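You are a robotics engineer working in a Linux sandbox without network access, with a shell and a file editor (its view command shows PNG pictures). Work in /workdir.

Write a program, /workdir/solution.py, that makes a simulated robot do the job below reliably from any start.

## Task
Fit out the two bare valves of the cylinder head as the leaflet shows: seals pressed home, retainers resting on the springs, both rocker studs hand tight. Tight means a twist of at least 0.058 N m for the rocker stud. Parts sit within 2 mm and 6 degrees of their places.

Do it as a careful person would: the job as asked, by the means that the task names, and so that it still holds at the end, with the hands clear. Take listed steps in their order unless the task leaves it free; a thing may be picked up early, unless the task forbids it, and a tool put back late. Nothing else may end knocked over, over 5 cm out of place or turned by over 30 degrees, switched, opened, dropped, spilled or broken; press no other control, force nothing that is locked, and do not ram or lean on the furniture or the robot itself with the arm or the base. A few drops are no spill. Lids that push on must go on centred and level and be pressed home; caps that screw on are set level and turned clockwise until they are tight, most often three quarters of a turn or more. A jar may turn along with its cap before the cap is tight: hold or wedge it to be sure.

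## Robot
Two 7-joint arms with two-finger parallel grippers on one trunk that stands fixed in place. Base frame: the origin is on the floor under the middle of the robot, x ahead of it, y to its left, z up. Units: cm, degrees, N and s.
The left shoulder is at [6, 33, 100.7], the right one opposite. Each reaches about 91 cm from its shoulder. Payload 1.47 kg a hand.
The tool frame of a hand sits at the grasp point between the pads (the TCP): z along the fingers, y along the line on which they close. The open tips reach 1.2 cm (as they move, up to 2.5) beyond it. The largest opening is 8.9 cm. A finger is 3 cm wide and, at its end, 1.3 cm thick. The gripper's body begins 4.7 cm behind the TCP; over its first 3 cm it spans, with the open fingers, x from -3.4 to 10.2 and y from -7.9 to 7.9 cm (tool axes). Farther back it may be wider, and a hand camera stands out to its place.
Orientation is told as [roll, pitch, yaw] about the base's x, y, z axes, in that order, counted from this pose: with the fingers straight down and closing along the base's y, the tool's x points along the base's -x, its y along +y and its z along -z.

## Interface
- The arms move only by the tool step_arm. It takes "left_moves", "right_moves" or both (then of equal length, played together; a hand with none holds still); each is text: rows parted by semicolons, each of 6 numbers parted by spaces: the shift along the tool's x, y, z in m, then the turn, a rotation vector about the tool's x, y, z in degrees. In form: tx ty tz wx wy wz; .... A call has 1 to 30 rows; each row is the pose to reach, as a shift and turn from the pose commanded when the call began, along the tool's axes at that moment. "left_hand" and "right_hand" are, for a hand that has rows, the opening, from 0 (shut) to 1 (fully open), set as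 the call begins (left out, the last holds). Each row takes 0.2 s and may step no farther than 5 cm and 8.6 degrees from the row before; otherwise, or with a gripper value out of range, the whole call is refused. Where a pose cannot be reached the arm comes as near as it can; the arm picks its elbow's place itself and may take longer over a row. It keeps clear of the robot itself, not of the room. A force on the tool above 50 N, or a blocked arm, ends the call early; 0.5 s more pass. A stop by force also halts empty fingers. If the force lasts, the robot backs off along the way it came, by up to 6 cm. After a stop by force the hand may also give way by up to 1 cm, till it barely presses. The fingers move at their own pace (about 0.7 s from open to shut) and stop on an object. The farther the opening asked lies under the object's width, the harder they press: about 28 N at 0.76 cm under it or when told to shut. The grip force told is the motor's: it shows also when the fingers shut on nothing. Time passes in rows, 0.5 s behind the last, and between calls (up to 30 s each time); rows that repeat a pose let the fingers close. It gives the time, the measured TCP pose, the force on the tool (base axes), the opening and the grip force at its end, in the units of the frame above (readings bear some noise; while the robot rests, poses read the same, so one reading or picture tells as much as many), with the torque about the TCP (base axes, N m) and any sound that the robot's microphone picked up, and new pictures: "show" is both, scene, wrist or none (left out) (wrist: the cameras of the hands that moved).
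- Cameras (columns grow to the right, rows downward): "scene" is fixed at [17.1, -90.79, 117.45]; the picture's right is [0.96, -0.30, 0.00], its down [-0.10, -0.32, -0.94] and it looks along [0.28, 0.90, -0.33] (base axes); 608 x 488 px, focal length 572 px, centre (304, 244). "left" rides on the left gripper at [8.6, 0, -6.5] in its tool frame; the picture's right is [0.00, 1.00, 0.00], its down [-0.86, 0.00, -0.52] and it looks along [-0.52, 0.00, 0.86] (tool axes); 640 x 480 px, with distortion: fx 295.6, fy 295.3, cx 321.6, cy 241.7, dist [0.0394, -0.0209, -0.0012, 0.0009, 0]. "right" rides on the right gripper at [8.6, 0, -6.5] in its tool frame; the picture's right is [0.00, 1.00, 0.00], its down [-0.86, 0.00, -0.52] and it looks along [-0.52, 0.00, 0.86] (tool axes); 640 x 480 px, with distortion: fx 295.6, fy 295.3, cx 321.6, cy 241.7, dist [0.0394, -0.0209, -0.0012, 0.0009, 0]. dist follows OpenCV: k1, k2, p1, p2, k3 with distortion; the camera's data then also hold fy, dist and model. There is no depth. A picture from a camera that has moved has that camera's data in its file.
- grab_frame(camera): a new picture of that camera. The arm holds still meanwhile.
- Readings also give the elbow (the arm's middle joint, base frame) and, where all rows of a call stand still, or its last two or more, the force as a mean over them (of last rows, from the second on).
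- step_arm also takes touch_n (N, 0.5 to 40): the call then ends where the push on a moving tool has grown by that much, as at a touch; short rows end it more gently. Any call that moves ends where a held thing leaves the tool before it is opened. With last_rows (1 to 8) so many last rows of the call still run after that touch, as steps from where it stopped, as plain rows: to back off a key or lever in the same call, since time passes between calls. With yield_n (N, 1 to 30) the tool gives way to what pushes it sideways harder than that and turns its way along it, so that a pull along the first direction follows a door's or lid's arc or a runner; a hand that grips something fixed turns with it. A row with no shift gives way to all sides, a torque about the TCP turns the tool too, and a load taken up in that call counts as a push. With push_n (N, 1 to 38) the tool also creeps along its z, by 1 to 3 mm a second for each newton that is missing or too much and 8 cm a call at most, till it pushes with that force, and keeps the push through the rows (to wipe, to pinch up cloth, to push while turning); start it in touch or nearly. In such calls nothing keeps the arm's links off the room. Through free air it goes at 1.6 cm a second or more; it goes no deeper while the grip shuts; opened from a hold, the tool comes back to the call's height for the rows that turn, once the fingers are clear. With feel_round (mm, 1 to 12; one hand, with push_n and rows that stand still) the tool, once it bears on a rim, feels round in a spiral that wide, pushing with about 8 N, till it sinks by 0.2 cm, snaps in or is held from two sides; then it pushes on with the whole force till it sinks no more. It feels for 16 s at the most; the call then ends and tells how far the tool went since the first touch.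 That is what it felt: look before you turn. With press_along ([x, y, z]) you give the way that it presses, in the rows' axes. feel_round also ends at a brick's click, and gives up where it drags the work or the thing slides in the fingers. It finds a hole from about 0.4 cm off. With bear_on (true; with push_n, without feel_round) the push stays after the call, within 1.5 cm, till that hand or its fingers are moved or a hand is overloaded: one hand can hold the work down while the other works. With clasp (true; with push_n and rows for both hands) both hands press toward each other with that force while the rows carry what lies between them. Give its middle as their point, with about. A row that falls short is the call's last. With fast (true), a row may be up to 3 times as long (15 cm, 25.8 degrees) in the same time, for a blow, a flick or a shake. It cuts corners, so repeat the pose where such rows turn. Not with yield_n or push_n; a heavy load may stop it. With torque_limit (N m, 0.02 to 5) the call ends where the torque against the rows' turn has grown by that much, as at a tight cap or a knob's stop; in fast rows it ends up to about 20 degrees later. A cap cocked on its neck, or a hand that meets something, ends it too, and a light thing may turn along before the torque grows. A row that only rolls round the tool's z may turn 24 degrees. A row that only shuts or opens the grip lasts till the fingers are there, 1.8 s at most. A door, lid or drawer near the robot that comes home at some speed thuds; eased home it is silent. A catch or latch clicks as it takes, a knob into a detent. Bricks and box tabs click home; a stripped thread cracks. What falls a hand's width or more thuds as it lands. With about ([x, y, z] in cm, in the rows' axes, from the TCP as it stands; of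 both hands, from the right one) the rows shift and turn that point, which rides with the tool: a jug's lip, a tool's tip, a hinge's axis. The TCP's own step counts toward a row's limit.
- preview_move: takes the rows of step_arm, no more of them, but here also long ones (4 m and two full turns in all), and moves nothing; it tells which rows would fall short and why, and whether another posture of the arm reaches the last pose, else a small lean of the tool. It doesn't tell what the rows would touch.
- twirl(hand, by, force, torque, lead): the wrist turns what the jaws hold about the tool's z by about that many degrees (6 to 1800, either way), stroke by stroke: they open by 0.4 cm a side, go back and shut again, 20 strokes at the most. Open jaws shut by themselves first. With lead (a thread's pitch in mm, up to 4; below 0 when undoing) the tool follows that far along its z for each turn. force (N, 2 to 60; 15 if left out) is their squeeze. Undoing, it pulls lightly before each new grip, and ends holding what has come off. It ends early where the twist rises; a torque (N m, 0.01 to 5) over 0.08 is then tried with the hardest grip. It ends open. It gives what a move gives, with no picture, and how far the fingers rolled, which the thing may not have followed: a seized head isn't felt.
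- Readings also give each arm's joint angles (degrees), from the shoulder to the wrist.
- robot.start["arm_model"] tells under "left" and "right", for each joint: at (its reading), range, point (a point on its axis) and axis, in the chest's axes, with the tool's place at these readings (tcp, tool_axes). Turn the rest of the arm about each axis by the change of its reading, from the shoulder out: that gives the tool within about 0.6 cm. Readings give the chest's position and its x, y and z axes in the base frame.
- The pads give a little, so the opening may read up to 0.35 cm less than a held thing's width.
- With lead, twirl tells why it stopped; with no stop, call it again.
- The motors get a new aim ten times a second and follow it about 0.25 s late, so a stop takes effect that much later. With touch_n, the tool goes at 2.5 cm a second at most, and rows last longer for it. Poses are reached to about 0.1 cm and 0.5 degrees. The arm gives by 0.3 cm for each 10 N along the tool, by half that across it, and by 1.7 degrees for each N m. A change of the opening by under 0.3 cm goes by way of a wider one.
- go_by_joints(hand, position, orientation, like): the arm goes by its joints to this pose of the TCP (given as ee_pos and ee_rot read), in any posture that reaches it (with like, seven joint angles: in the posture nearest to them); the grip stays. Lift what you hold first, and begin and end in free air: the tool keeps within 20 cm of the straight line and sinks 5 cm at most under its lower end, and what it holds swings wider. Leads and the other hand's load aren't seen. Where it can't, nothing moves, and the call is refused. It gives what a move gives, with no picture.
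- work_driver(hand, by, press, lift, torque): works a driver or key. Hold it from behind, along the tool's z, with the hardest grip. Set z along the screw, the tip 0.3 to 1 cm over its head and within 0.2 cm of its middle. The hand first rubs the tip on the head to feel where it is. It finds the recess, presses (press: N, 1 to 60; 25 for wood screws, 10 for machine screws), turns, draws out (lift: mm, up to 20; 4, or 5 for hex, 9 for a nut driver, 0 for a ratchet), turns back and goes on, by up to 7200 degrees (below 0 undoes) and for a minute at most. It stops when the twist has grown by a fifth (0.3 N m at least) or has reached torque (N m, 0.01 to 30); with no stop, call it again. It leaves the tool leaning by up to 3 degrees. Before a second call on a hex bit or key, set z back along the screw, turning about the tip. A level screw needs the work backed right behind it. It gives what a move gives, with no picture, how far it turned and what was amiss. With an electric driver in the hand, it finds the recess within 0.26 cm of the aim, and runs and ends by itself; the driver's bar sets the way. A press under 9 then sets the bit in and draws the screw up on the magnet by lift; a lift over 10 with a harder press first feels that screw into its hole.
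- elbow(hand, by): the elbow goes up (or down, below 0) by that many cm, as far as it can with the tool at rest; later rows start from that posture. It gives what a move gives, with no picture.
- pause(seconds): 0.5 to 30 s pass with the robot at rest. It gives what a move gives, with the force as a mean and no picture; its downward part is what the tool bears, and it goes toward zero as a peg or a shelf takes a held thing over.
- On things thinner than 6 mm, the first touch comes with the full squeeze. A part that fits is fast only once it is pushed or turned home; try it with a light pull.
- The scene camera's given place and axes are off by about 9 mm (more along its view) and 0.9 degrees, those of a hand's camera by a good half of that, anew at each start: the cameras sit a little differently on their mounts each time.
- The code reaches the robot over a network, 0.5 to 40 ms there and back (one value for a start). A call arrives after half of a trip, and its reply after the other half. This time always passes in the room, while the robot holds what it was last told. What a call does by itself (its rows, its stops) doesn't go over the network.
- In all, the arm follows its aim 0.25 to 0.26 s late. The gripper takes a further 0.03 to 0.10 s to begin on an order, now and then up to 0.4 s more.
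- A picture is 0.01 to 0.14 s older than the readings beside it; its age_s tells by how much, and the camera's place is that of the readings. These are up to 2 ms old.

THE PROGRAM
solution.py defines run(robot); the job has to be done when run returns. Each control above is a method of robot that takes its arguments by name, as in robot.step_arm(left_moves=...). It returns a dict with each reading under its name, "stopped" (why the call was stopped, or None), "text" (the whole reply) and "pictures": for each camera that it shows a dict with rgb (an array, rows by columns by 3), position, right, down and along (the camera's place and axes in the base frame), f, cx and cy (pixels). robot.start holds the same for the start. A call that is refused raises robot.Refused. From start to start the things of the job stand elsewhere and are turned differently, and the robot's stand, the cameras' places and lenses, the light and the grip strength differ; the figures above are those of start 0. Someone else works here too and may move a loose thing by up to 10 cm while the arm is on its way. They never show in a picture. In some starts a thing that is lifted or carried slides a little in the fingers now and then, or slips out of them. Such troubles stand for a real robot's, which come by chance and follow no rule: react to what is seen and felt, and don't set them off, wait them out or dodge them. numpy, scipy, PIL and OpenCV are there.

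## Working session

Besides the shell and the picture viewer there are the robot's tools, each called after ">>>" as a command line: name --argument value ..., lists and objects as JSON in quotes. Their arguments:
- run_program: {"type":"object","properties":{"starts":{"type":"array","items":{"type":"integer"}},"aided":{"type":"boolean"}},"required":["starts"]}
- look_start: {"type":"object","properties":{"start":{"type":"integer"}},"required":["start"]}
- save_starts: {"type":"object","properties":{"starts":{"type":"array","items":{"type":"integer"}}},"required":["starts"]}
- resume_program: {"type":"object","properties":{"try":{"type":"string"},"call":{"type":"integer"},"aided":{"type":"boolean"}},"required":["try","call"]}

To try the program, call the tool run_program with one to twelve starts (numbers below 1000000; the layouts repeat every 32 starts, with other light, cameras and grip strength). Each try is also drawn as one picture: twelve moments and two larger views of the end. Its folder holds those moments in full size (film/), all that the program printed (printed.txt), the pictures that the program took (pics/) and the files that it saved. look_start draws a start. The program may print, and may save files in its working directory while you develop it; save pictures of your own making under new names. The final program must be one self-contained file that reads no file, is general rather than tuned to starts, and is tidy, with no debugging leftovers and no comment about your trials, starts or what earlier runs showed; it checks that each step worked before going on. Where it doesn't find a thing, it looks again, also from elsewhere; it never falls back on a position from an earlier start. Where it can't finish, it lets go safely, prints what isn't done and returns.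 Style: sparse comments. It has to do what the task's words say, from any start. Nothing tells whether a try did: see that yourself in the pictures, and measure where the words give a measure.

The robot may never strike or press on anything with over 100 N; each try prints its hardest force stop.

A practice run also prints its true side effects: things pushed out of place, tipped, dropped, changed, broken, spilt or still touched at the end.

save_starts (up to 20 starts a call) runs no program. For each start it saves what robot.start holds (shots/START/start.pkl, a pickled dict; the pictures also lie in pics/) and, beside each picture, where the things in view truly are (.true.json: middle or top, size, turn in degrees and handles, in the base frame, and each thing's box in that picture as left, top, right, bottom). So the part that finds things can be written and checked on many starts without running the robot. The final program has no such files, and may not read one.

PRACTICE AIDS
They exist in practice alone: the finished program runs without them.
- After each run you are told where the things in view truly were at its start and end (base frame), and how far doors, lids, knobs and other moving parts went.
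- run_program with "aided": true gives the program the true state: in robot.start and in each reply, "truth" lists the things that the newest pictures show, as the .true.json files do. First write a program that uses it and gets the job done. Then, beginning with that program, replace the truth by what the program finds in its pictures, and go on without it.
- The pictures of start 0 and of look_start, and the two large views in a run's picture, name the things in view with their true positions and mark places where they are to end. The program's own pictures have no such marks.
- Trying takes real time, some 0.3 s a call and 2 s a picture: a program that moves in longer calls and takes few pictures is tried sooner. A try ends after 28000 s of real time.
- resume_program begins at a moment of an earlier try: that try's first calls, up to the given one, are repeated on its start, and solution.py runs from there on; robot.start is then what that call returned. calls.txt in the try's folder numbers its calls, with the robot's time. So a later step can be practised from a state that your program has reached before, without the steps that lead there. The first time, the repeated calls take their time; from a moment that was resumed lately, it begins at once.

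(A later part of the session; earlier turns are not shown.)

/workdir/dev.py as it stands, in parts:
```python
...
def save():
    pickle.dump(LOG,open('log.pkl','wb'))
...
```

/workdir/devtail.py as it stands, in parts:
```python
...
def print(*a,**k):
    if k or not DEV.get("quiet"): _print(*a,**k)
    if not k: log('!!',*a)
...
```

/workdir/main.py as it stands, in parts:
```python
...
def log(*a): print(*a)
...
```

```bash
cd /workdir; python3 - <<'E'
import pickle
def load(p):
    L=[]
    with open(p,'rb') as f:
        while True:
            try: L.append(pickle.load(f))
            except EOFError: return L
for run,rng,side in(('037_start350',range(384,390),'left'),('037_start332',range(536,541),'left')):
    L=load(f'runs/{run}/log.pkl')
    for n,name,kw,o in L:
        if n in rng:
            k=dict(kw);m=k.pop(side+'_moves','');print(n,o['t'],k,len(m.split(';')),m.split(';')[-1]);print('    ',o[side+'_ee_pos'],o[side+'_force'],o[side+'_finger_gap'],o['stopped'],[l for l in o['text'].split('\n') if ':' not in l[:22] or l.split(':')[0] not in o])
E
grep -h -A2 "low.*\] \(snap\|  *\[\)" runs/037_start346/dev.txt | grep -A3 snap | cut -c1-200
```

```text
384 751.4 {'touch_n': 3} 2 -0.00516 0.00003 0.02653 0.00000 0.10000 -0.00035
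     [70.91, 3.76, 89.97] [-0.1, 1.3, 0.4] 1.83 stopped in row 1 (left hand): the force on the tool changed by as much as was asked; the commanded pose now lies on the row's line, as far along as the tool got ["left joints allow a turn about the tool's z of: [200.0, -180.0]", "stopped in row 1 (left hand): the force on the tool changed by as much as was asked; the commanded pose now lies on the row's line, as far along as the tool got"]
385 753.4 {'push_n': 20, 'press_along': [np.float64(-0.2215484976194673), np.float64(0.0034039064736612196), np.float64(0.9751434133619914)]} 7 0.00000 0.00000 0.00000 0.00000 0.00000 0.00000
     [71.06, 3.72, 87.83] [-8.5, 5.1, 17.8] 1.83 None ["left joints allow a turn about the tool's z of: [200.0, -190.0]"]
386 755.1 {'left_hand': 0.3415730337078652} 1 0.00000 0.00000 0.00000 0.00000 0.00000 0.00000
     [71.06, 3.72, 87.82] [-0.9, -0.2, -0.7] 2.99 None ["left joints allow a turn about the tool's z of: [200.0, -180.0]"]
387 756.4 {'show': 'wrist'} 3 0.01676 -0.00038 -0.07259 0.00000 0.00000 -0.00000
     [71.08, 3.64, 93.8] [-0.5, -0.1, -0.1] 2.99 None ["left joints allow a turn about the tool's z of: [200.0, -180.0]"]
388 757.1 {'left_hand': 0.3921348314606742} 1 0.00000 0.00000 0.00000 0.00000 0.00000 0.00000
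     [71.07, 3.67, 93.77] [0.2, 0.5, -0.5] 3.54 None ["left joints allow a turn about the tool's z of: [200.0, -180.0]"]
389 758.7 {'touch_n': 8} 1 0.00534 -0.00008 -0.02348 0.00000 0.00000 -0.00000
     [70.79, 3.81, 96.24] [0.0, -0.3, -0.1] 3.54 None ["left joints allow a turn about the tool's z of: [200.0, -180.0]"]
536 1280.5 {'touch_n': 3} 2 0.00084 0.00061 0.02450 0.00000 0.00000 -0.00000
     [54.99, 3.59, 89.53] [1.5, 0.2, -0.7] 1.77 stopped in row 1 (left hand): the force on the tool changed by as much as was asked; the commanded pose now lies on the row's line, as far along as the tool got ["left joints allow a turn about the tool's z of: [120.0, -270.0]", "stopped in row 1 (left hand): the force on the tool changed by as much as was asked; the commanded pose now lies on the row's line, as far along as the tool got"]
537 1282.4 {'push_n': 20, 'press_along': [np.float64(-0.0052359638314195805), np.float64(0.0034906035662378137), np.float64(0.9999801999887296)]} 7 0.00000 0.00000 0.00000 0.00000 0.00000 0.00000
     [55.01, 3.46, 87.69] [-6.2, 4.3, 20.2] 1.77 None ["left joints allow a turn about the tool's z of: [120.0, -300.0]"]
538 1283.7 {'left_hand': 0.3415730337078652} 1 0.00000 0.00000 0.00000 0.00000 0.00000 0.00000
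     [55.19, 3.51, 87.66] [0.2, 0.4, 0.3] 3.0 None ["left joints allow a turn about the tool's z of: [120.0, -300.0]"]
539 1284.8 {'show': 'wrist'} 3 0.00000 -0.00066 -0.07543 0.00000 0.00000 0.00000
     [54.79, 3.43, 93.89] [0.4, -0.9, -0.6] 3.0 None ["left joints allow a turn about the tool's z of: [120.0, -270.0]"]
540 1285.8 {'left_hand': 0.3932584269662921} 1 0.00000 0.00000 0.00000 0.00000 0.00000 0.00000
     [54.79, 3.43, 93.89] [-0.6, 0.1, 0.5] 3.53 None ["left joints allow a turn about the tool's z of: [120.0, -270.0]"]
303  580   low [-0.07  0.04 -0.17] ank and bears again, or is held from two side snap [-0.6, 0.2, 0.5] T [-0.    0.04  0.01] l0
--
395  901   low [-0.02 -0.03  4.58]   [-0.6, 0.2, -0.8] T [-0.1  -0.02  4.61] l0
397  904   low [0.05 0.04 2.03]  as was asked; the commanded pose now lies on  [0.6, -1.2, -0.4] T [-0.    0.08  2.11] l0
398  909   low [ 0.08  0.01 -0.03] ank and bears again, or is held from two side snap [1.1, -1.1, 1.6] T [ 0.   -0.02  0.01] l0
--
414  941   low [0.06 0.07 5.41]   [0.2, -0.7, -0.7] T [0.09 0.05 5.44] l0
416  945   low [ 0.06  0.05 -0.04]  as was asked; the commanded pose now lies on  [1.2, 0.8, 0.7] T [0.09 0.05 0.04] l0
```

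```bash
cd /workdir; sed -n '/^class Search/,$p' src/d_see.py
```

```text
class Search:
    """Looks for parts in several sights at once, either on the table and the rack or on the head's deck."""

    def __init__(self, sights, deck=False):
        self.sights, self.deck = sights, deck
        spans = ((-5, 9), (-4, 15)) if deck else ((-27, 3), (-44, 47))
        self.x, self.y = np.meshgrid(*[np.arange(*span, 0.25) for span in spans], indexing="ij")
        floor = ground(self.x, self.y)
        roomy = (floor == RACK_TOP) | (room_distance(np.dstack([self.x, self.y, floor + 0.6])) > 0.3)
        self.zone = roomy & ((floor == 0) == deck)
        self.layers = [self.layer(height) for height in (0.9, 1.6)]

    def layer(self, height):
        """Maps of the colours and of the edges at a height over the ground, as a mean of the sights."""
        points = np.dstack([self.x, self.y, ground(self.x, self.y) + height])
        coarse = points[::4, ::4] + [0.4, 0.4, 0]
        maps, total = {}, 0.1
        for sight in self.sights:
            shown = sight.shows(coarse.reshape(-1, 3)).reshape(coarse.shape[:2]).repeat(4, 0).repeat(4, 1)
            share, pixels = shown * self.zone * (20 / norm(points - sight.view.eye)) ** 2, sight.view.project(points)
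            heading = unit(sight.view.project(points + 0.1 * X) - pixels) @ [1, 1j]
            seen = {name: sample(levels[0], pixels) / 255 for name, levels in sight.colours.items()}
            seen["edges"] = sample(sight.edges[1], pixels) @ [1, -1j] * heading ** 2
            maps = {name: maps.get(name, 0) + share * values for name, values in seen.items()}
            total = total + share
        return {name: values / total * (total > 0.15) for name, values in maps.items()}

    def colour_votes(self, shape):
        """High where more of the part's colour lies than round the place, or a disc's rim."""
        votes, size = 0, 4 * min(shape.radius, 3)
        offsets = np.arange(-9, 10)[:, None] + 1j * np.arange(-9, 10) + 1e-6
        rim = np.exp(-(np.abs(offsets) - size) ** 2) * (np.abs(offsets) / offsets) ** 2
        for maps in self.layers:
            colour = maps[shape.colour]
            level = cv2.GaussianBlur(colour, (0, 0), 0.55 * size) - 0.9 * cv2.GaussianBlur(colour, (0, 0), 1.5 * size)
            if shape.height < 1:
                level += 2 * (cv2.filter2D(maps["edges"].real, -1, rim.real)
                              - cv2.filter2D(maps["edges"].imag, -1, rim.imag)) / np.abs(rim).sum()
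            votes = np.maximum(votes, level)
        return votes

    def outline_votes(self, shape, taken):
        """High where the edges of a lying part show; a slow search for one that has the deck's colour."""
        votes = np.zeros(self.x.shape)
        sights = sorted(self.sights, key=lambda sight: norm(sight.view.eye - [5, 5, 20]))[:4]
        for i, j, heading in product(range(0, votes.shape[0], 14), range(0, votes.shape[1], 13), range(0, 360, 18)):
            xs, ys, block = (grid[i:i + 14, j:j + 13] for grid in (self.x, self.y, votes))
            part = Part.around(shape, np.array([xs.mean(), ys.mean(), 0.8]), about(Z, heading) @ about(Y, 95))
            changes = np.c_[xs.ravel() - xs.mean(), ys.ravel() - ys.mean(), np.zeros((xs.size, 4))]
            models = [(sight, model) for sight in sights if (model := sight.model(part, taken))]
            free = room_distance(part.place(shape.faces[::3]) + changes[:, None, :3]).min(1) > -0.4
            support = free * sum(sight.rate(shape, model, changes, 1)[0] for sight, model in models)
            block[:] = np.maximum(block, support.reshape(xs.shape) / (200 + sum(model[4] for _, model in models)))
        return votes

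    def peaks(self, shape, taken, count):
        """The likeliest places for a part of the shape."""
        votes = self.zone * (self.outline_votes(shape, taken) if self.deck and shape is STUD else self.colour_votes(shape))
        for part in taken:
            points = np.dstack([self.x, self.y, np.full_like(self.x, part.middle[2])])
            votes[(part.distance(points) < 0.5 * shape.radius) | (norm(points - part.middle) < 1.2)] = 0
        for _ in range(count):
            k = np.unravel_index(votes.argmax(), votes.shape)
            if votes[k] < 0.05:
                return
            yield self.x[k], self.y[k]
            votes[np.hypot(self.x - self.x[k], self.y - self.y[k]) < 1 + shape.radius] = 0

    def find(self, shape, count, taken):
        """Parts of the shape, apart from those taken, the likeliest first; it stops at so many clear ones."""
        found = []
        for x, y in self.peaks(shape, taken, count + (6 if shape is not STUD else 3 if self.deck else 13)):
            if sum(part.score > 1.3 * shape.sure for part in found) >= count:
                break
            if all(norm(part.middle[:2] - [x, y]) > shape.radius + 1 for part in found if part.score > shape.sure):
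                found.append(best_pose(shape, x, y, self.sights, taken))
        found = sorted((part for part in found if part.score > shape.sure), key=lambda part: -part.score)
        return [part for k, part in enumerate(found)
                if all(norm(part.middle - other.middle) > 1.5 * shape.radius for other in found[:k])]
```

```bash
cd /workdir; sed -n '/fit the left seal/,/fit the right seal/p' runs/037_start343/dev.txt | grep -v "^left_\|^right_" | cut -c1-200; echo; sed -n '/tighten the right stud/,/fit the left seal/p' runs/037_start322/dev.txt | grep -v "^left_\|^right_"| cut -c1-200; grep -h "placed seal" runs/037_start3{35,44,50}/dev.txt | cut -c1-150;  grep -h "low.*snap" runs/037_start3{35,43,44,50}/dev.txt | cut -c1-150
```

```text
309  612 !! done: fit the left seal
309  612 plan == seal [-13.2   1.8 -10.3] left b114 e1.7/0.1 c14.6(2.1,1.8,0.6) t24 gap1.3 way2 REST [-16.  38. -10.]
311  645 pick seal h3 s0.99 d [-0.07  0.    0.  ] at [-14.03   1.76 -10.3 ] l92.1 ERR [-0.09 -0.04 -0.03] l90
313  649 pick off [0.02 0.01 0.08] False
314  650 grip 1.76/1.74 28.2 [1.8, 1.5, 1.8]
317  655 held seal h0 s1.09 d [0.  0.1 0. ] at [-16.    37.34  -8.32] l89.9 ERR [ 0.11 -0.12 -0.02] l88
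319  658 put down [-0.02 -0.03  0.03] T [-0.1   0.    0.04] l88
320  659 release [ 0.  0. -0.] [-0.3, -0.3, 0.6] 3.07
321  662 plan == seal [-16.   38.  -10.3] left b38 e-0.1/-0.7 c9.1(2.6,3.4,2.8) t52 gap1.3 way2 
324  699 pick seal h1 s0.95 d [-0.14  0.04  0.  ] at [-16.14  37.27 -10.31] l91.8 ERR [ 0.04 -0.09 -0.04] l90
326  703 pick off [ 0.   -0.05  0.08] False
327  704 grip 1.72/1.74 27.9 [0.3, 0.0, 0.6]
330  710 held seal h3 s0.83 d [-0.01  0.01 -0.04] at [0.07 3.29 6.4 ] l0.2 ERR [ 0.17 -0.01 -0.06] l2
331  712   low [-0.11 -0.03  4.69]   [-0.2, -0.3, -0.1] T [-0.2  -0.02  4.71] l2
333  715   low [ 0.05 -0.04  2.78]  as was asked; the commanded pose now lies on  [3.6, -0.9, -1.0] T [ 0.   -0.02  2.81] l2
334  719   low [ 0.1  -0.02  0.05] ank and bears again, or is held from two side  [-0.1, 0.7, 2.2] T [ 0.02 -0.01  0.11] l3
335  721   low [ 0.14  0.13 -0.1 ]   [-9.0, 5.6, 19.2] T [ 0.02 -0.01  0.01] l3
336  722 release [ 0.06 -0.16 -0.15] [1.2, -1.5, 0.9] 3.05
337  724 SHORT [ 0.14  0.1  -1.29] 2.9998 [0.3, -0.2, -0.3] t: 723.5
337  724 !! the left arm fell short
352  761 placed seat h2 s1.09 d [ 0.02 -0.04  0.01] at [0.02 3.18 0.01] l0.3 ERR [ 0.02 -0.02  0.  ] l0
352  761 survey [2, 2, 10, 9, 0, 1, 2, 4, 14, 11, 2, 4] [65.47  6.02 84.21] seal0.61 ring1.05 ring0.84 iner0.51 iner0.49
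352  761 plan == seal [ -9.4  17.  -10.1] left b90 e0.7/0.1 c21.9(5.7,5.5,0.0) t32 gap0.7 way5 REST [-16.  38. -10.]
356  800 pick seal h2 s0.50 d [ 0.52 -0.07 -0.  ] at [ -9.52  16.91 -10.5 ] l59.7 ERR [ -8.88   8.94 -11.92] l0
358  805 pick off [ 0.06 -0.03  0.06] False
359  806 grip 0.00/1.74 21.7 [0.1, -0.8, 0.1]
361  810 !! the fingers missed the seal
382  856 placed seat h3 s1.00 d [ 0.   -0.02 -0.02] at [ 0.01  3.2  -0.02] l0.9 ERR [ 0.   -0.   -0.03] l0
382  856 placed seal h3 s0.98 d [0.03 0.01 0.07] at [0.03 3.23 1.12] l0.7 ERR [ 0.03  0.02 -0.04] l0
382  856 survey [3, 3, 14, 15, 4, 7, 3, 6, 13, 14, 5, 6] [65.47  6.02 84.19] ring0.94 ring0.89 iner0.53 iner0.52 seal0.98
382  856 plan == seal [0.  3.2 1.9] left b0 e0.1/0.5 c1.9(0.8,0.4,0.4) t0 gap1.3 way2 
385  887 pick seal h3 s1.03 d [-0.01 -0.04 -0.  ] at [0.02 3.19 1.12] l0.7 ERR [ 0.02 -0.02 -0.04] l0
387  891 pick off [ 0.1   0.08 -0.04] False
388  892 grip 1.83/1.74 28.4 [-1.5, -0.6, -0.2]
392  896 held seal h3 s0.94 d [ 0.12  0.1  -0.08] at [0.17 3.41 6.31] l0.3 ERR [0.07 0.01 0.05] l1
393  897 held seal h3 s0.96 d [ 0.13  0.12 -0.06] at [0.02 3.22 6.36] l0.2 ERR [0.12 0.02 0.1 ] l1
395  900   low [0.02 0.   4.57]   [0.8, -0.6, -0.3] T [-0.1  -0.01  4.71] l1
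397  902   low [0.06 0.03 3.13]  as was asked; the commanded pose now lies on  [0.1, 0.4, 0.0] T [-0.   -0.01  3.21] l1
398  909   low [ 0.13  0.16 -0.06] ank and bears again, or is held from two side snap [1.3, 0.7, 0.3] T [ 0.   -0.01  0.01] l0
399  910 release [-0.02 -0.1  -0.03] [0.4, -0.8, 0.8] 3.08
400  911 placed seal h5 s1.07 d [-0.   -0.01 -0.  ] at [-0.01  3.19  1.05] l1.4 ERR [-0.    0.01 -0.01] l0
400  911 !! done: fit the right seal

285  585 !! done: tighten the right stud
285  585 plan == seal [-22.4   5.8 -10.5] left b0 e0.1/0.0 c2.0(0.6,0.8,0.6) t0 gap1.3 way2 
287  589 pick seal h0 s1.05 d [-0.    0.05 -0.  ] at [-22.4    5.84 -11.21] l0.6 ERR [-0.    0.04  0.03] l0
290  594 pick off [-0.04  0.05 -0.04] False
291  595 grip 0.00/1.74 20.4 [0.5, 0.3, 0.4]
293  599 !! the fingers missed the seal
308  638 placed seat h1 s1.19 d [-0.06 -0.01 -0.08] at [-0.05  7.95  0.07] l1.8 ERR [-0.06 -0.06 -0.04] l0
308  638 placed seat h1 s1.19 d [-0.02 -0.05  0.01] at [-0.02  3.18  0.01] l0.9 ERR [-0.02 -0.03  0.  ] l0
308  638 survey [1, 1, 8, 10, 2, 2, 4, 2, 10, 14, 4, 2] [60.53 -4.01 84.19] seal1.06 seal1.00 ring0.91 ring0.88 iner0.57 iner0.51
308  638 plan == seal [-21.8  -0.1 -10.4] right b0 e0.1/0.0 c2.0(0.6,0.8,0.6) t0 gap1.3 way2 
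310  661 pick seal h1 s1.06 d [-0.04 -0.05  0.  ] at [-21.8   -0.15 -11.17] l0.1 ERR [ 0.   -0.05  0.07] l0
312  665 pick off [ 0.05  0.06 -0.03] False
313  666 grip 1.75/1.74 28.3 [-0.1, -0.7, 0.2]
316  671 held seal h2 s0.92 d [-0.03  0.01  0.02] at [-0.06  8.06  6.35] l0.2 ERR [-0.06  0.06 -0.01] l1
319  674   low [ 0.06 -0.06  4.6 ]   [0.0, -0.4, -0.4] T [ 0.1  -0.05  4.61] l0
324  680   low [-0.04  0.04  0.93]  as was asked; the commanded pose now lies on  [-3.1, 0.2, -0.6] T [0.   0.05 0.91] l1
325  682   low [-0.08  0.04 -0.07]  snap [-13.9, -4.8, 19.1] T [0.   0.05 0.01] l0
326  684 release [0.06 0.08 0.11] [-0.3, -0.1, 0.3] 3.05
327  686 SHORT [ 0.14 -0.23 -1.42] 3.0 [-0.3, 0.1, -0.4] t: 685.5
327  686 !! the right arm fell short
343  724 placed seat h3 s1.07 d [-0.05 -0.02 -0.09] at [-0.04  7.94  0.06] l1.4 ERR [-0.05 -0.06 -0.05] l0
343  724 placed seat h3 s1.17 d [-0.   -0.02 -0.03] at [-0.    3.2  -0.03] l0.6 ERR [-0.   -0.   -0.04] l0
343  724 placed seal h3 s0.95 d [0.02 0.03 0.03] at [0.01 7.98 1.08] l0.1 ERR [ 0.02 -0.02  0.02] l0
343  724 survey [3, 6, 10, 13, 5, 6, 8, 4, 15, 14, 3, 4] [60.53 -4.   84.2 ] seal0.96 ring0.89 ring0.86 iner0.52 iner0.48
343  724 !! done: fit the left seal
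440 1081 placed seal h5 s1.05 d [ 0.    0.01 -0.  ] at [-0.01  7.98  1.05] l1.4 ERR [ 0.   -0.03 -0.01] l0
517 1329 placed seal h1 s0.95 d [0.01 0.03 0.06] at [-0.    3.24  1.11] l0.6 ERR [0.01 0.04 0.05] l0
327  662 placed seal h5 s1.01 d [ 0.01  0.02 -0.01] at [-0.01  7.99  1.04] l1.8 ERR [ 0.01 -0.02 -0.02] l0
406  908 placed seal h3 s0.97 d [ 0.    0.02 -0.  ] at [-0.    3.24  1.05] l0.2 ERR [ 0.    0.04 -0.01] l0
407  802 placed seal h1 s1.09 d [ 0.01 -0.01  0.01] at [0.02 7.96 1.06] l1.0 ERR [ 0.01 -0.05 -0.  ] l0
425  862 placed seal h7 s0.97 d [-0.    0.02 -0.02] at [-0.01  3.24  1.03] l1.4 ERR [-0.    0.03 -0.03] l0
438 1079   low [-0.04  0.02 -0.07] ank and bears again, or is held from two side snap [0.3, 0.9, 0.3] T [0.   0.04 0.01] l0
515 1327   low [ 0.03 -0.05 -0.04] ank and bears again, or is held from two side snap [1.3, 0.2, 1.1] T [ 0.02 -0.02  0.01] l0
307  610   low [-0.02  0.04 -0.08] ank and bears again, or is held from two side snap [1.1, -0.7, 0.3] T [-0.    0.04  0.01] l0
398  909   low [ 0.13  0.16 -0.06] ank and bears again, or is held from two side snap [1.3, 0.7, 0.3] T [ 0.   -0.01  0.01] l0
325  659   low [ 0.02  0.16 -0.1 ]  snap [-9.7, 0.8, 19.6] T [0.   0.04 0.01] l0
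404  906   low [ 0.06  0.02 -0.09]  as was asked; the commanded pose now lies on snap [4.9, 3.5, -2.0] T [ 0.   -0.01  0.01] l0
385  753   low [-0.11 -0.07 -0.28]  snap [-8.5, 5.1, 17.8] T [0.   0.05 0.01] l0
423  859   low [ 0.04  0.03 -0.13] ank and bears again, or is held from two side snap [-0.8, -0.2, 0.5] T [ 0.   -0.01  0.01] l0
```

```bash
cd /workdir; sed -n 20,140p src/a_base.py; sed -n '/^class Planner/,$p' src/f_plan.py
```

```text
TABLE, RACK_TOP, RACK_X = -11.2, -9.6, -17.0
VALVES = {"left": 7.955, "right": 3.215}
FITTED = np.array([-19.12, -14.38, -7.955, -3.215, 14.38, 19.12])
STEM_TOP, GUIDE_TOP, STUD_X, BOSS_TOP = 5.2, 1.8, 4.6, 2.2
# Drilled holes that serve as landmarks: x, y, z, radius.
HOLES = np.array(
    [(-8.165, s * y, -3.5, 0.63) for y in (5.795, 16.49, 23.48) for s in (-1, 1)]
    + [(x, s * 10.985, 1.06, 0.29) for x in (-5.075, 8.92) for s in (-1, 1)]
    + [(-2.59, k * 11.165, 0, 0.63) for k in range(-2, 3)]
    + [(6.595, k * 11.17, 0, 0.62) for k in range(-1, 2)]
    + [(STUD_X, y, BOSS_TOP, 0.53) for y in VALVES.values()]
    + [(RACK_X, y, RACK_TOP, 0.53) for y in (-13.6, -17.2)])


class Trouble(Exception):
    """A step did not work out."""


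class Lost(Trouble):
    """A part is not where it was thought to be."""


class Short(Trouble):
    """An arm fell short of a pose."""


def norm(v):
    return np.linalg.norm(v, axis=-1)


def unit(v):
    return v / (norm(v)[..., None] + 1e-12)


def turn(vector):
    return cv2.Rodrigues(np.asarray(vector, float))[0]


def about(axis, degrees):
    return turn(axis * np.radians(degrees))


def angle(a, b):
    return np.degrees(np.arccos(np.clip(np.sum(a * b, -1), -1, 1)))


def wrap(degrees):
    return (degrees + 180) % 360 - 180


def frame_of(axis):
    """The least turn that takes the z axis to this one."""
    side = np.cross(Z, axis)
    return about(unit(side) if norm(side) > 1e-6 else X, angle(Z, axis))


def hand_axes(yaw, tilt):
    """Fingers down, camera toward the robot at yaw 0; a positive tilt raises the camera."""
    return about(Z, yaw) @ about(Y, tilt) @ DOWN


def tip_reach(gap):
    """How far the fingertips lie beyond the TCP at this opening."""
    return np.sqrt(5.5 ** 2 - (gap / 2 - 0.9) ** 2) - 3.0


class Planner:
    """Finds the grip and the arm with which a part can be taken and put somewhere else."""

    def __init__(self, arms, others, active):
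        self.arms, self.others, self.active, self.known = arms, others, active, {}

    def access(self, part, grip, arm, drop=None):
        """The best way for the arm to pick the part up or, given the drop that is allowed, to put it down."""
        key = part, grip, drop
            spins = SPINS if part.shape.round else SPINS[:1]
            positions, axes = grip.pose(part, spins)
            positions = positions + Z * (drop or 0)
            costs = (angle(axes[..., 2], -Z) / 45) ** 2
            costs[costs > (3.2 if (drop or 0) > 1 else 2.1)] = np.inf
            for gap, whole in ((grip.width, False), (grip.width + 0.7, False), (grip.width + 0.7, True)):
                if (free := costs < np.inf).any():
                    room = hand_room(positions[free], axes[free], gap, self.others, whole)
                    costs[free] += np.where(room.min(1) < 0, np.inf, 0)
            self.known[key] = spins, positions, axes, costs, {}
        spins, positions, axes, costs, ways = self.known[key]
        costs = costs + arm.effort(positions, axes)
        best = None
        for k in np.argsort(costs):
            if costs[k] >= (best.cost - 0.3 if best else np.inf):
                break
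            if k not in ways:
                ways[k] = self.ways(part, grip, positions[k], axes[k], drop is None)
            if ways[k]:
                cost, gap, empty, laden = ways[k]
                cost += costs[k] + arm.effort(positions[k] + [empty[-1], laden[-1]] + 0.5 * Z, axes[k]).max()
                if cost < (best.cost if best else np.inf):
                    best = Access(cost, spins[k], gap, empty, laden)
        return best

    def ways(self, part, grip, position, axes, picking):
        """The opening and the ways in and out that leave the hand and the part room, with their cost."""
        ways = [np.array([0 * Z, RISE * Z])]
        back = -axes[:, 2]
        if picking and back[2] < 0.97:
            for side, lift, slant in product((0, -5, 5), (0.3, 2.2), (back, unit(back - 0.6 * Z))):
                ways.append(np.cumsum([0 * Z, 0.2 * Z, side * Y, (lift - 0.2) * Z, (RISE - lift) * slant], 0))
        best = (np.inf,)
        for (k, way), spare in product(enumerate(ways[:5]), (1.3, 0.7)):
            cost = 0.3 * (k > 0) + (spare < 1) * (0.6 if picking else 0.2)
            if cost < best[0] - 0.3:
                cost += tightness(hand_room(position + along(way), axes, grip.width + spare, self.others))
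                best = min(best, (cost, grip.width + spare, way), key=lambda option: option[0])
        body = part.place(part.shape.faces)
        for way in [best[2]] + ways if best[0] < np.inf else ():
            room = clearance(body + along(way)[:, None], self.others).min(1)
            if not picking or (room.min() > min(room[0], 0.2) - 0.05 and room[-6:].min() > min(room[0] + 0.1, 0.2) - 0.05
                               and hand_room(position + along(way), axes, grip.width, self.others).min() > 0):
                return *best, way
        return None

    def carry(self, part, targets, grips=None):
        """The best carry to any of the targets; a weak grip counts for more on the way to a final place."""
        best, bound = None, 99
        for grip in sorted(grips or proper_grips(part.shape), key=lambda grip: grip.cost):
            if grip.cost > bound:
                break
            for arm in self.arms:
                pick = self.access(part, grip, arm)
                for target in targets if pick else ():
                    if place := self.access(target.part, grip, arm, target.drop):
                        cost = (grip.cost + 2 * (target.kind == FINAL) * max(grip.cost - 2.5, 0) + pick.cost + place.cost
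                                + target.cost + 0.3 * (arm is not self.active))
                        if cost < (best.cost if best else np.inf):
                            best = Carry(cost, arm, part, grip, pick, target, place)
                            bound = min(bound, cost - 1.2, grip.cost + 1.5 + target.cost)
        return best

    def roomiest(self, spots):
        """The spot that lies farthest from the parts; of those with room enough, the first."""
        room = [min([norm(spot - part.middle[:2]) for part in self.others] + [9]) for spot in spots]
        return np.array(spots[np.argmax(room)], float)

    def front_spots(self):
        """Two free places on the table before the rack."""
        spots = [(-24, y) for y in sorted(range(-24, 25, 2), key=lambda y: abs(y - 5))]
        first = self.roomiest(spots)
        return first, self.roomiest([spot for spot in spots if abs(spot[1] - first[1]) >= 10])

    def side_spots(self):
        """A free place at each end of the rack, well clear of the table's edge."""
        return [self.roomiest([(x, y) for x in (-16, -12, -20)]) for y in (38, -37)]

    def rests(self, shape):
        """Poses in which a part may be put down for a new grip."""
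        headings = [0] if shape.round else [0, 90, 270]
        ways = [(0, headings, 0.1, 0)]
        if shape.height > 1.3:
            ways.append((90, range(0, 360, 45), 0.7, 1))
        elif shape is not SHIM:
            ways.append((180, headings, 0.1, 0) if shape.round else (202, headings, 0.5, 0))
        spots = [*product(self.side_spots(), [0]), *product(self.front_spots(), [2])]
        return [Target(resting(shape, *spot, lean, heading), drop, cost + risk, KNOWN)
                for lean, headings, drop, cost in ways for spot, risk in spots for heading in headings]

    def tips(self, shape):
        """Poses just over the table from which a flat part falls onto its right side."""
        ways = ((64, 2.6), (68, 1.9), (72, 1.3), (76, 1.3)) if shape.round else ((-52, 1.3), (-60, 1.3))
        return [Target(resting(shape, *spot, lean, heading), drop, (abs(lean) - 60) / 2.5 + 1.2 * drop, UNKNOWN)
                for spot in (*self.front_spots(), self.side_spots()[0]) for heading in range(0, 360, 45) for lean, drop in ways]

    def route(self, part, targets):
        """The first carry on the way to one of the targets: straight there, or by way of the table.

        A flat part that lies upside down is tipped over first, and a lying stud is stood up.
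        """
        def cheapest(carries):
            return min(filter(None, carries), key=lambda carry: carry.cost, default=None)

        shape, starts = part.shape, [part]
        if overturned := shape in (PLATE, SEAT, RETAINER) and part.lean > 110:
            targets = self.tips(shape)
        elif shape is STUD and part.lean > 45 and targets:
            targets = [rest for rest in self.rests(shape) if rest.part.lean < 45]
        if shape in (SHIM, SPRING):
            starts = [p for p in (part, Part.around(shape, part.middle, part.axes @ about(X, 180))) if p.lean < 125]
        best = cheapest(self.carry(start, targets) for start in starts)
        if best and best.cost < 8 + 9 * overturned:
            return best
        found = []
        for rest in self.rests(shape):
            first = cheapest(self.carry(start, [rest]) for start in starts)
            if first and (second := self.carry(rest.part, targets) if targets else first):
                found.append(first._replace(cost=first.cost + second.cost))
                if abs(rest.part.lean - 90) > 45 or len(found) > 3:
                    break
        return cheapest(found + [best])

    def rescue(self, part):
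        """A carry to the open table, as it lies, for a part that no proper grip reaches."""
        height = TABLE + part.middle[2] - part.place(part.shape.faces)[:, 2].min()
        targets = [Target(Part.around(part.shape, np.r_[spot, height], about(Z, yaw) @ part.axes), 0.9, 0, UNKNOWN)
                   for spot in self.front_spots() for yaw in (0, -90, 90)]
        return self.carry(part, targets, rough_grips(part, self.others))
```

```bash
cd /workdir; python3 - <<'E'
import glob,re,collections,numpy as np
S=collections.defaultdict(list)
for f in sorted(glob.glob('runs/03[1-7]_*/dev.txt')):
    for l in open(f):
        if ' survey ' in l:
            for n,s in re.findall(r'([a-z]{4})(\d\.\d\d)',l): S[n].append((float(s),f[5:17]))
for n,v in S.items():
    v.sort();a=np.array([x for x,_ in v]);print(n,len(a),np.percentile(a,[0,1,3,10,25,50,90]).round(2));print('   ',' '.join('%.2f:%s'%(x,f.replace('_start','_')) for x,f in v[:34 if n=='seal' else 14]))
E
sed -n 140,215p src/a_base.py; sed -n '/^def best_pose/,/^class Search/p' src/d_see.py
```

```text
shim 53 [1.28 1.29 1.31 1.34 1.38 1.41 1.44]
    1.28:037_343 1.29:032_259 1.33:032_256 1.33:037_322 1.33:037_344 1.34:031_241 1.34:033_271 1.34:033_300 1.37:031_236 1.37:034_104 1.37:034_104 1.37:034_105 1.38:031_255 1.38:032_268
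seal 240 [0.49 0.51 0.55 0.72 0.96 1.03 1.06]
    0.49:037_351 0.49:037_351 0.51:033_287 0.51:037_351 0.53:033_287 0.53:033_287 0.53:037_351 0.55:037_351 0.55:037_351 0.57:033_287 0.57:037_351 0.57:037_351 0.57:037_351 0.61:037_343 0.63:034_104 0.64:033_280 0.64:037_344 0.65:031_248 0.66:034_104 0.66:037_344 0.67:035_108 0.68:031_248 0.68:035_108 0.71:033_280 0.72:034_105 0.80:034_104 0.80:037_344 0.81:035_108 0.85:031_250 0.85:034_105 0.86:033_282 0.87:031_255 0.87:033_287 0.87:034_105
seat 122 [0.97 0.99 1.06 1.11 1.14 1.17 1.24]
    0.97:037_343 0.98:032_273 1.03:037_322 1.05:033_271 1.07:037_344 1.08:034_104 1.08:034_104 1.09:033_265 1.10:031_241 1.10:032_259 1.11:031_255 1.11:032_259 1.11:032_259 1.11:033_300
late 61 [0.62 0.65 0.67 0.84 0.9  0.93 1.01]
    0.62:031_236 0.67:031_236 0.67:031_236 0.69:031_236 0.69:031_236 0.72:031_236 0.84:035_107 0.87:031_255 0.87:033_311 0.87:034_104 0.88:034_102 0.89:032_279 0.89:037_350 0.90:031_224
ring 281 [0.59 0.64 0.67 0.83 0.9  0.95 1.03]
    0.59:031_255 0.61:037_351 0.62:037_351 0.65:033_261 0.67:031_255 0.67:033_261 0.67:033_265 0.67:033_270 0.67:033_287 0.67:037_351 0.67:037_351 0.68:037_351 0.68:037_351 0.68:037_351
stud 163 [0.5  0.51 0.52 0.68 0.73 0.81 0.89]
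    0.50:032_259 0.50:033_291 0.51:031_236 0.51:031_236 0.52:031_236 0.52:032_259 0.52:033_291 0.55:031_224 0.55:031_236 0.56:031_224 0.56:031_236 0.57:031_236 0.58:031_236 0.59:031_236
iner 300 [0.34 0.39 0.41 0.44 0.47 0.49 0.53]
    0.34:031_255 0.36:031_255 0.39:031_255 0.39:032_273 0.39:037_351 0.40:033_287 0.40:037_335 0.41:032_275 0.41:034_104 0.41:037_335 0.42:031_224 0.42:031_251 0.42:032_273 0.42:037_335
def best_pose(shape, x, y, sights, others):
    """The part of this shape that the sights show best near the place."""
    spots = np.r_[ring(1, 0.8, 6)[0], ring(0.7, 1.7, 6)[0]] + [x, y, ground(x, y)]
    sights = [sight for sight in sights if sight.shows(spots).mean() > 0.3]
    sights = sorted(sights, key=lambda sight: norm(sight.view.eye - [x, y, TABLE]))[:5]

    def rated(part, doubt):
        # An upright seat also shows nearly all the edges of an overturned one.
        part.score -= doubt + 0.18 * (shape is SEAT and part.lean > 90)
        # Steel hardly differs from the rack in colour, and even less from the deck.
        if shape is STUD:
            part.score = max(part.score, (2 if ground(x, y) == 0 else 1.7) * (part.edge_score - doubt))
        return part

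    def best(ways):
        tries = [(rated(fit(guess, sights[:3], play, others, stages=1), 0), play) for guess, play in ways]
        tries = sorted(tries, key=lambda tried: -tried[0].score)[:3]
        return [fit(part, sights, np.multiply(play, 0.6), others) for part, play in tries]

    plain, propped = guesses(shape, x, y)
    fits = [rated(part, doubt) for ways, doubt in ((plain, 0), (propped, 0.03)) for part in best(ways)]
    first = likeliest(fits)
    if first.score > 0.55 * shape.sure and (first.edge_score < 0.56 if shape is PLATE else first.score < 1.3 * shape.sure):
        fits += [rated(part, 0.1) for part in best(tumbles(first))]
    for part in fits:
        part.score -= 2 * max(0, part.sunk(others) - 0.2)
    return settled(likeliest(fits))


class Search:
```

```bash
cd /workdir; sed -n '/^class Sight/,/^def best_pose/p' src/d_see.py; cat x6.py
```

```text
class Sight:
    """What a view shows of edges and of the parts' colours."""

    BLURS = (0, 1.2, 2.5)
    WOOD = np.array([(x, y, TABLE) for x in (-26, -24, -22, -11.5) for y in range(-36, 37, 3)], float)
    RACK = np.array([(x, y, RACK_TOP) for x in (-19.2, -14.8) for y in range(-19, 29, 2)], float)
    DECK = np.array([(x, y, 0) for x in (-3.6, 2.5, 7.8) for y in range(-21, 22, 3)], float)

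    def __init__(self, view):
        self.view = view
        self.free = np.ones(view.rgb.shape[:2], np.float32)
        for side in (-1, 1):
            corners = [(x, side * (view.gap / 2 + out), tip_reach(view.gap) - height)
                       for x in (-1.6, 1.6) for out, height in ((0, -0.1), (0.6, -0.1), (0, 8), (4, 8))]
            cv2.fillConvexPoly(self.free, cv2.convexHull(np.int32(view.project(view.tool[0] + corners @ view.tool[1].T))), 0)
        self.free[:2] = self.free[-55:] = self.free[:, [0, 1, -2, -1]] = 0
        red, green, blue = cv2.split(np.log(cv2.GaussianBlur(view.rgb.astype(np.float32), (0, 0), 0.7) + 12))
        light, warmth, redness = (red + green + blue) / 3, red - blue, red - green

        slopes = [cv2.Scharr(c, -1, 1, 0) / 32 + 1j * cv2.Scharr(c, -1, 0, 1) / 32
                  for c in (light, cv2.GaussianBlur(warmth, (0, 0), 0.5) * 1.3)]
        strength = np.sqrt(sum(np.abs(s) ** 2 for s in slopes)) + 1e-6
        field = sum(s * s for s in slopes) / strength / (cv2.dilate(strength, np.ones((5, 5))) + 0.025)
        self.edges = self.levels(np.dstack([field.real, field.imag]).astype(np.float32), 0.35)

        wood, rack, deck = (view.project(p[self.shows(p + 0.1 * Z)]) for p in (self.WOOD, self.RACK, self.DECK))
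        casts = [sample(warmth, p) - own for p, own in ((wood, 0.24), (rack, 0), (deck, -0.05)) if len(p)]
        warmth = cv2.GaussianBlur(warmth, (0, 0), 0.6) - (np.median(np.concatenate(casts)) if casts else 0)
        shade = (np.median(sample(light, rack)) if len(rack) > 7 else np.percentile(light, 90)) - light
        blue, red = ramp(-warmth, 0.25, 0.55), ramp(redness, 0.3, 0.5)
        pale = ramp(-warmth, -0.17, -0.07) * (1 - blue)
        steel = pale * ramp(shade, 0.05, 0.3)
        self.colours = {name: self.levels(np.uint8(255 * image)) for name, image in dict(
            blue=blue, red=red, brass=ramp(warmth, 0.33, 0.52) * (1 - red), pale=pale, steel=steel,
            black=(steel + ramp(shade, 0.8, 1.3) * (1 - blue)) / 2).items()}

    def levels(self, image, gain=0.0):
        return [cv2.addWeighted(cv2.GaussianBlur(image, (0, 0), blur), 1 + gain * blur, image, 0, 0) if blur else image
                for blur in self.BLURS]

    def shows(self, points, parts=()):
        """Which points lie in the picture, hidden neither by a finger nor by the room or the parts."""
        view = self.view
        pixels = view.project(points)
        shown = sample(self.free, pixels) > 0.5
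        in_tool = (points - view.tool[0]) @ view.tool[1]
        shown |= (np.abs(in_tool[:, 1]) < view.gap / 2 + 0.1) & (np.abs(pixels - view.centre) < view.centre - [4, 58]).all(1)
        shown &= (points - view.eye) @ view.axes[:, 2] > 3
        steps = np.array([0.4, 0.8, 1.2, 1.7, 2.3, 3, 3.7, 4.5, 5.5, 6.5, 7.5, 9, 11, 14])[:, None, None]
        way = view.eye - points[shown]
        shown[shown] = (clearance(points[shown] + np.minimum(steps, 0.7 * norm(way)[:, None]) * unit(way), parts) > 0).all(0)
        return shown

    def model(self, part, others):
        """The part's visible edges and colour probes, with their pixels and how these follow its pose."""
        view, shape = self.view, part.shape
        eye = part.local(view.eye)

        def clear(points, steps):
            return (shape.distance(points + steps[:, None, None] * unit(eye - points)) > -0.012).all(0)

        ahead = np.r_[np.arange(0.06, 1, 0.1), np.arange(1.1, 4.6, 0.22)]
        edges, steps = shape.edges(eye)
        points = np.concatenate([edges, shape.faces, shape.around])
        kinds = np.r_[np.full(len(edges), EDGE), np.where(shape.plain, PLAIN, COLOURED), np.full(len(shape.around), PLAIN)]
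        keep = clear(points, ahead)
        keep[-len(shape.around):] &= clear(shape.around, -ahead)
        whole = np.bincount(kinds[keep], minlength=3) + 1e-6
        keep[keep] = self.shows(part.place(points[keep]), others)
        share = keep[kinds == EDGE].sum() / whole[EDGE]
        if share < 0.25:
            return None
        world, kinds = part.place(points[keep]), kinds[keep]
        pixels = view.project(world)
        moves = [*np.eye(3), *[np.cross(axis, world - part.middle) for axis in np.eye(3)]]
        slopes = np.stack([view.project(world + 0.01 * move) - pixels for move in moves]) / 0.01
        along = (view.project(part.place((edges + 0.01 * steps)[keep[:len(edges)]])) - pixels[kinds == EDGE]) @ [100, 100j]
        normals = -along ** 2 / (np.abs(along) + 1e-9)
        tones = np.where(kinds == PLAIN, -1 / whole[PLAIN], 1 / whole[COLOURED])[kinds != EDGE]
        length = np.abs(along).sum()
        return pixels, slopes, np.c_[normals.real, normals.imag], tones * length / share, length

    def rate(self, shape, model, changes, level):
        """Sums of the edges' and of the colour's support for each change of the pose."""
        pixels, slopes, normals, tones, _ = model
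        pixels = pixels + np.tensordot(changes, slopes, 1)
        edges = (sample(self.edges[level], pixels[:, :len(normals)]) * normals).sum((1, 2))
        colour = sample(self.colours[shape.colour][level], pixels[:, len(normals):]) @ tones / 255 if len(tones) else 0 * edges
        return np.array([edges, colour])


def fit(part, sights, play, others=(), basis=np.eye(3), colour=0.6, stages=4):
    """The pose near the part's that the sights support best.

    The play is how far it may shift (cm) and turn (degrees) along and about the axes of the basis.
    """
    play = np.array(play) * ([1] * 3 + [np.pi / 180] * 3)
    scale = np.kron(np.eye(2), basis.T) * play[:, None]
    random = np.random.default_rng(0)
    gone, spread = np.zeros(6), np.eye(6)
    part = Part(part.shape, part.position, part.axes)
    for stage in range(stages + 1):
        models = [(sight, model) for sight in sights if (model := sight.model(part, others))]
        if not models:
            return part
        length = sum(model[4] for _, model in models)

        def rate(changes, level):
            return sum(sight.rate(part.shape, model, changes @ scale, level) for sight, model in models) / length

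        if stage == stages:
            part.edge_score, tone = rate(np.zeros((1, 6)), 0)[:, 0]
            part.score = part.edge_score + colour * tone
            return part
        mean = np.zeros(6)
        for _ in range(3):
            tries = mean + random.standard_normal((160, 6)) @ np.linalg.cholesky(spread + 1e-5 * np.eye(6)).T
            blur = np.mean([np.tensordot((tries[:20] - mean) @ scale, m[1][:, ::5], 1).std() for _, m in models])
            edges, colours = rate(tries, 0 if stage == stages - 1 else np.searchsorted([1.2, 3], blur))
            best = tries[np.argsort(0.008 * ((tries + gone) ** 2).sum(1) - edges - colour * colours)[:16]]
            spread = 0.25 * spread + 0.75 * (best - mean).T @ (best - mean) / 16
            mean = best.mean(0)
        gone, change = gone + mean, mean @ scale
        part = Part.around(part.shape, part.middle + change[:3], turn(change[3:]) @ part.axes)


def likeliest(parts):
    return max(parts, key=lambda part: part.score)


def ground(x, y):
    """The height of the table, the rack or the deck."""
    return np.select([(np.abs(x - RACK_X) < 2.8) & (beyond(y, -27.6, 29) < 0), (x > -4.6) & (np.abs(y) < 24)],
                     [RACK_TOP, 0], TABLE)


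def resting(shape, x, y, lean=0, heading=0):
    """A part on the ground there, leaning so much toward the heading."""
    lean += 6 * (shape is STUD and lean == 90)
    part = Part.around(shape, np.array([x, y, 0.0]), about(Z, heading) @ about(Y, lean))
    part.position[2] += ground(x, y) - part.place(np.r_[shape.rims[0], shape.faces])[:, 2].min()
    return part


def settled(part):
    """Sets a disc that seems to lie flat on the ground exactly so."""
    flat = resting(part.shape, *part.middle[:2], 180 * (part.lean > 90))
    if part.shape.height < 1 and not 7 < part.lean < 173 and abs(flat.middle[2] - part.middle[2]) < 0.25:
        part.position, part.axes = flat.position, flat.axes
    return part


def guesses(shape, x, y):
    """Ways in which a part may rest there, each with its play: the plain ones, and those that need a prop."""
    def ways(leans, step, play, lift=0):
        parts = [resting(shape, x, y, lean, heading) for lean in leans for heading in range(0, 360, step)]
        return [(Part(shape, part.position + lift * Z, part.axes), play) for part in parts]

    if shape is PLATE:
        return ways([0], 30, (0.8, 0.8, 0.2, 2, 2, 14), 1.2 * (ground(x, y) == RACK_TOP)), []
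    if shape.height < 1:
        flat, propped = (0.35, 0.35, 0.07, 1, 1, 0), (0.35, 0.35, 0.25, 10, 10, 0)
        if np.hypot(x - RACK_X, y - PEGS[nearest(y, PEGS)]) < 2:
            return ways([0], 360, propped[:3] + flat[3:], 0.85) + ways([0], 360, flat), ways([20], 60, propped)
        sides = 1 if shape is SHIM else 2
        return ways([0, 180][:sides], 360, flat), ways([20, 160][:sides], 60, propped)
    standing = ways([0, 180] if shape is SEAL else [0], 360, (0.4, 0.4, 0.05, 1, 1, 0))
    if shape is SEAL:
        return standing + ways([90], 45, (0.3, 0.3, 0.05, 1, 1, 22)), ways([60], 45, (0.3, 0.3, 0.15, 15, 15, 22))
    lying = ways([90], 30, (0.7, 0.7, 0.05, 1, 1, 14))
    return standing + lying[:6 if shape is SPRING else 12], []


def tumbles(part):
    """Ways in which a part that looks much like this one may lean on something, either side up."""
    shape, lifts = part.shape, np.arange(-1.5, 3, 0.15)
    flips = [np.eye(3), about(X, 180)][:1 + (shape in (PLATE, SEAT, RETAINER))]
    for flip, lean, heading in product(flips, (22, 42), range(0, 360, 60)):
        guess = Part.around(shape, part.middle, about(about(Z, heading) @ Y, lean) @ part.axes @ flip)
        free = room_distance(guess.place(shape.faces) + lifts[:, None, None] * Z).min(1) > -0.15
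        if free.any():
            yield Part(shape, guess.position + lifts[free.argmax()] * Z, guess.axes), (0.5, 0.5, 0.3, 11, 11, 11)


def best_pose(shape, x, y, sights, others):

# practice only: let parts go on the way, to exercise the recovery
import random as _random
_step=Arm.step
def step(self,poses,gap=None,**o):
    D=DEV.setdefault('drops',{})
    if self.held is None or gap is not None: return _step(self,poses,gap,**o)
    job=DEV['job'];key=GOALS.index(job.todo[0][1])
    R=DEV.setdefault('rng',_random.Random(int(abs(DEV['robot'].start['right_force'][0])*1000+DEV['robot'].start['left_joint angles'][2]*100+DEV['robot'].start['pictures']['left']['rgb'].sum())))
    if key not in D:
        D[key]=None
        if R.random()<DEV.get('p',{}).get(self.held.shape.name,0.6):
            D[key]=('up',self.position[2]+R.uniform(6.5,9)) if R.random()<0.5 else ('way',R.uniform(0,1.3)**1.5*norm(self.position[:2]-GOALS[key].position[:2]))
            if D[key][0]=='way' and R.random()<0.3: D[key]=('way',0.7)
            if D[key][0]=='way': D[key]+=(self.position[2]+5,)
    d=D[key]
    if d:
        for k,(p,a) in enumerate(poses):
            q=self.held.moved(p,a).middle
            if (p[2]>d[1] if d[0]=='up' else p[2]>d[2] and norm(q[:2]-GOALS[key].position[:2])<d[1]+0.3):
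                D[key]=None;name=self.held.shape.name
                _step(self,poses[:k+1]);log('DROP',name,np.round(self.load.middle,1),'l%d'%self.load.lean)
                self.held=None;DEV['dropped']=name
                rest=(poses[k+1:k+3]+[poses[min(k+2,len(poses)-1)]]*2)[:2]
                try: _step(self,rest,self.width+0.5)
                except Trouble: _step(self,[self.pose],self.width+0.5)
                _step(self,[self.pose],0)
                raise Lost(f"the {name} slipped from the fingers")
    return _step(self,poses,gap,**o)
Arm.step=step
_survey=Job.survey
def survey(self):
    seen={};_note=Arm.note
    def note(a,r):
        _note(a,r)
        for t in r.get('truth') or []: seen[t['name'],tuple(np.round(t['centre']))]=t
    Arm.note=note
    try: _survey(self)
    finally: Arm.note=_note
    if n:=DEV.pop('dropped',None):
        log('LAND',n,[(np.round(np.array(t['centre'])-DEV['origin'],1).tolist(),t['tilt']) for t in seen.values() if t['name'].endswith(n)],'SEEN',[(np.round(p.middle,1).tolist(),int(p.lean),round(p.score,2)) for p in self.others() if p.shape.name==n])
Job.survey=survey
def main(robot):
    job=Job(robot);DEV['skip']=6;DEV['quiet']=1
    job.done|={s for s in STEPS if s[0]!='fit'}
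    try:
        job.locate();job.survey();job.feel_height();job.work();job.clear();job.park()
    except Trouble as t: print(t)
DEV['main']=main
```

```bash
cd /workdir; sed -n '1,82p' src/c_shape.py; grep -h " survey " runs/034_start102/dev.txt | cut -c1-200; grep -h "plan == seal" runs/03[1-7]*/dev.txt | awk -F'[][]' '{print $2}' | awk '$1>-11.5 && $3<-8 {printf "%s,%s ", $1,$2}'
```

```text
# ---------------------------------------------------------------- shapes

def outside(*excess):
    """Signed distance to a solid, from how far a point exceeds it along each of its axes."""
    return np.sqrt(sum(np.maximum(e, 0) ** 2 for e in excess)) + np.minimum(reduce(np.maximum, excess), 0)


def beyond(value, low, high):
    return np.maximum(low - value, value - high)


def nearest(values, choices):
    """For each value, the index of the nearest of the rising choices."""
    choices = np.asarray(choices)
    return np.searchsorted((choices[1:] + choices[:-1]) / 2, values)


PEGS = [-9.5, -4.9, -0.15, 4.7, 9.2, 12.6, 16.6, 21.2, 26.0]
# Rows of upright cylinders: x, their y, radius, top.
POSTS = [(RACK_X, PEGS, [0.85, 0.85, 1, 1, 0.6, 0.6, 1.05, 1.05, 1.05], [-8.9] * 4 + [-9.2] * 2 + [-8.6] * 3),
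         (RACK_X, PEGS[:2] + PEGS[6:], [0.45] * 2 + [0.6] * 3, [-8.4] * 2 + [-8.15] * 3),
         (0, FITTED, 1.6, 4.85), (STUD_X, FITTED, 0.5, 6.9),
         (0, sorted([*FITTED, *VALVES.values()]), 0.435, STEM_TOP), (0, sorted(VALVES.values()), 0.675, GUIDE_TOP)]
CORNER, CELL = np.array([-30, -47, -12.2]), 0.25


def room_model(x, y, z):
    """Distance to the table, the rack, the head and what stands round them."""
    ends = np.abs(y) - 25
    down, out = 0.46 * (x + 9.75) - 0.888 * (z + 4.4), -0.888 * (x + 9.75) - 0.46 * (z + 4.4)
    basin = outside(beyond(x, -4.6, 8.4), ends + 1, -z)
    solids = [
        z - TABLE, 0.9 * (19.5 + 0.4 * np.maximum(z, 0) - x), outside(y + 44, z - 6), outside(47 - y, z + 8),
        outside(np.abs(x - RACK_X) - 2.8, beyond(y, -27.6, 29), z - RACK_TOP),
        outside(np.abs(x - RACK_X) - 1.3, np.abs(y + 23.2) - 2, z + 8.4),
        np.maximum(outside(beyond(x, -5.7, 9.4), ends, z - 1.06), -basin),
        outside(np.maximum(out, 0.868 * (z + 4.4) - 0.496 * (x + 9.75)), x + 5, ends),
        outside(np.hypot(down - 2.5, np.abs(np.abs(y) - 11.2) - 9) - 2.2, beyond(out, -1, 0.4)),
        outside(beyond(x, -8.8, 0), np.abs(np.abs(y) - 18) - 2, z + 10.2),
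        outside(beyond(x, 3.4, 5.8), np.abs(y - 5.585) - 3.7, z - BOSS_TOP),
        outside(beyond(x, 3.4, 5.9), np.abs(y - FITTED[nearest(y, FITTED)]) - 1.35, z - 3.45),
        outside(beyond(x, 3.4, 7.9), np.abs(y - FITTED[nearest(y, FITTED)]) - 1.35, beyond(z, 2.8, 3.45))]
    for row_x, row_y, radius, top in POSTS:
        k = nearest(y, row_y)
        row_y, radius, top = (np.broadcast_to(v, len(row_y))[k] for v in (row_y, radius, top))
        solids.append(outside(np.hypot(x - row_x, y - row_y) - radius, z - top))
    return reduce(np.minimum, solids)


@cache
def room_grid():
    xs, ys, zs = [low + CELL * np.arange(count) for low, count in zip(CORNER, (208, 390, 96))]
    return np.array([room_model(x, ys[:, None], zs) for x in xs], np.float32)


def room_distance(points):
    return map_coordinates(room_grid(), np.moveaxis((points - CORNER) / CELL, -1, 0), order=1, mode="nearest")


def ring(radius, height, count):
    """Points round the z axis, and the steps between them."""
    a = (np.arange(count) + 0.5) * 2 * np.pi / count
    return (np.c_[radius * np.cos(a), radius * np.sin(a), np.full(count, height)],
            np.c_[-np.sin(a), np.cos(a), np.zeros(count)] * 2 * np.pi * radius / count)


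def line(start, end, spacing=0.3):
    start, end = np.array(start, float), np.array(end, float)
    count = int(np.ceil(norm(end - start) / spacing))
    step = (end - start) / count
    return start + (np.arange(count) + 0.5)[:, None] * step, np.tile(step, (count, 1))


def joined(pieces):
    return [np.concatenate(column) for column in zip(*pieces)]


class Round:
    """A part made of tubes (bore radius, outer radius, bottom, top) that stand on its origin."""

    round, anchor = True, 0 * Z

-10.2,8.7 -9.,-8.6 -10.8,2.3 -9.1,0.6 -11.1,8.3 -10.5,7.8 -9.,-8.6 -10.8,2.2 -11.4,-18.2 -9.4,-0.8 -9.1,-8.6 -11.1,3.2 -9.,-8.6 -10.1,15.4 -9.3,-0.7 -9.6,-7.6 -11.4,-18.2 -10.1,8.3 -9.4,17. -9.,-8.6 -9.,7.6 -9.6,-18.7 -9.6,-18.7 -9.6,-19.1 -9.6,16.8 -9.4,16.8 -9.6,-18.6 -9.4,16.8 -9.6,-18.1 -9.5,19.1 grep: runs/034_start102/dev.txt: No such file or directory
```

```bash
cd /workdir; ls runs/037_start351/pics | grep png | sed -n '75,100p' | tr '\n' ' '; python3 - <<'E'
from PIL import Image,ImageDraw
import glob,json
d='runs/037_start351/pics/'
fs=[f for f in sorted(glob.glob(d+'*.json'))]
sel=[]
for f in fs:
    if '.true' in f: continue
    j=json.load(open(f))
    if abs(j['along'][1])>0.6 and j['position'][1]*j['along'][1]>0 and abs(j['position'][1]+9)>27: sel.append(f);print(f,j['position'],j['along'])
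im=Image.new('RGB',(1280,960))
for k,f in enumerate(sel[-4:]):
    p=Image.open(f[:-5]+'.png');ImageDraw.Draw(p).text((5,5),f,fill='yellow');im.paste(p,(k%2*640,k//2*480))
im.save('/tmp/v.png')
E
```

```text
483_right.png 484_right.png 491_left.png 494_left.png 495_left.png 497_left.png 499_left.png 500_left.png 502_left.png 505_right.png 506_right.png 507_right.png 508_right.png 510_right.png 512_right.png 519_left.png 527_left.png 528_left.png 530_left.png 532_left.png 533_left.png 534_left.png 537_right.png 538_right.png 539_right.png 540_right.png 
```

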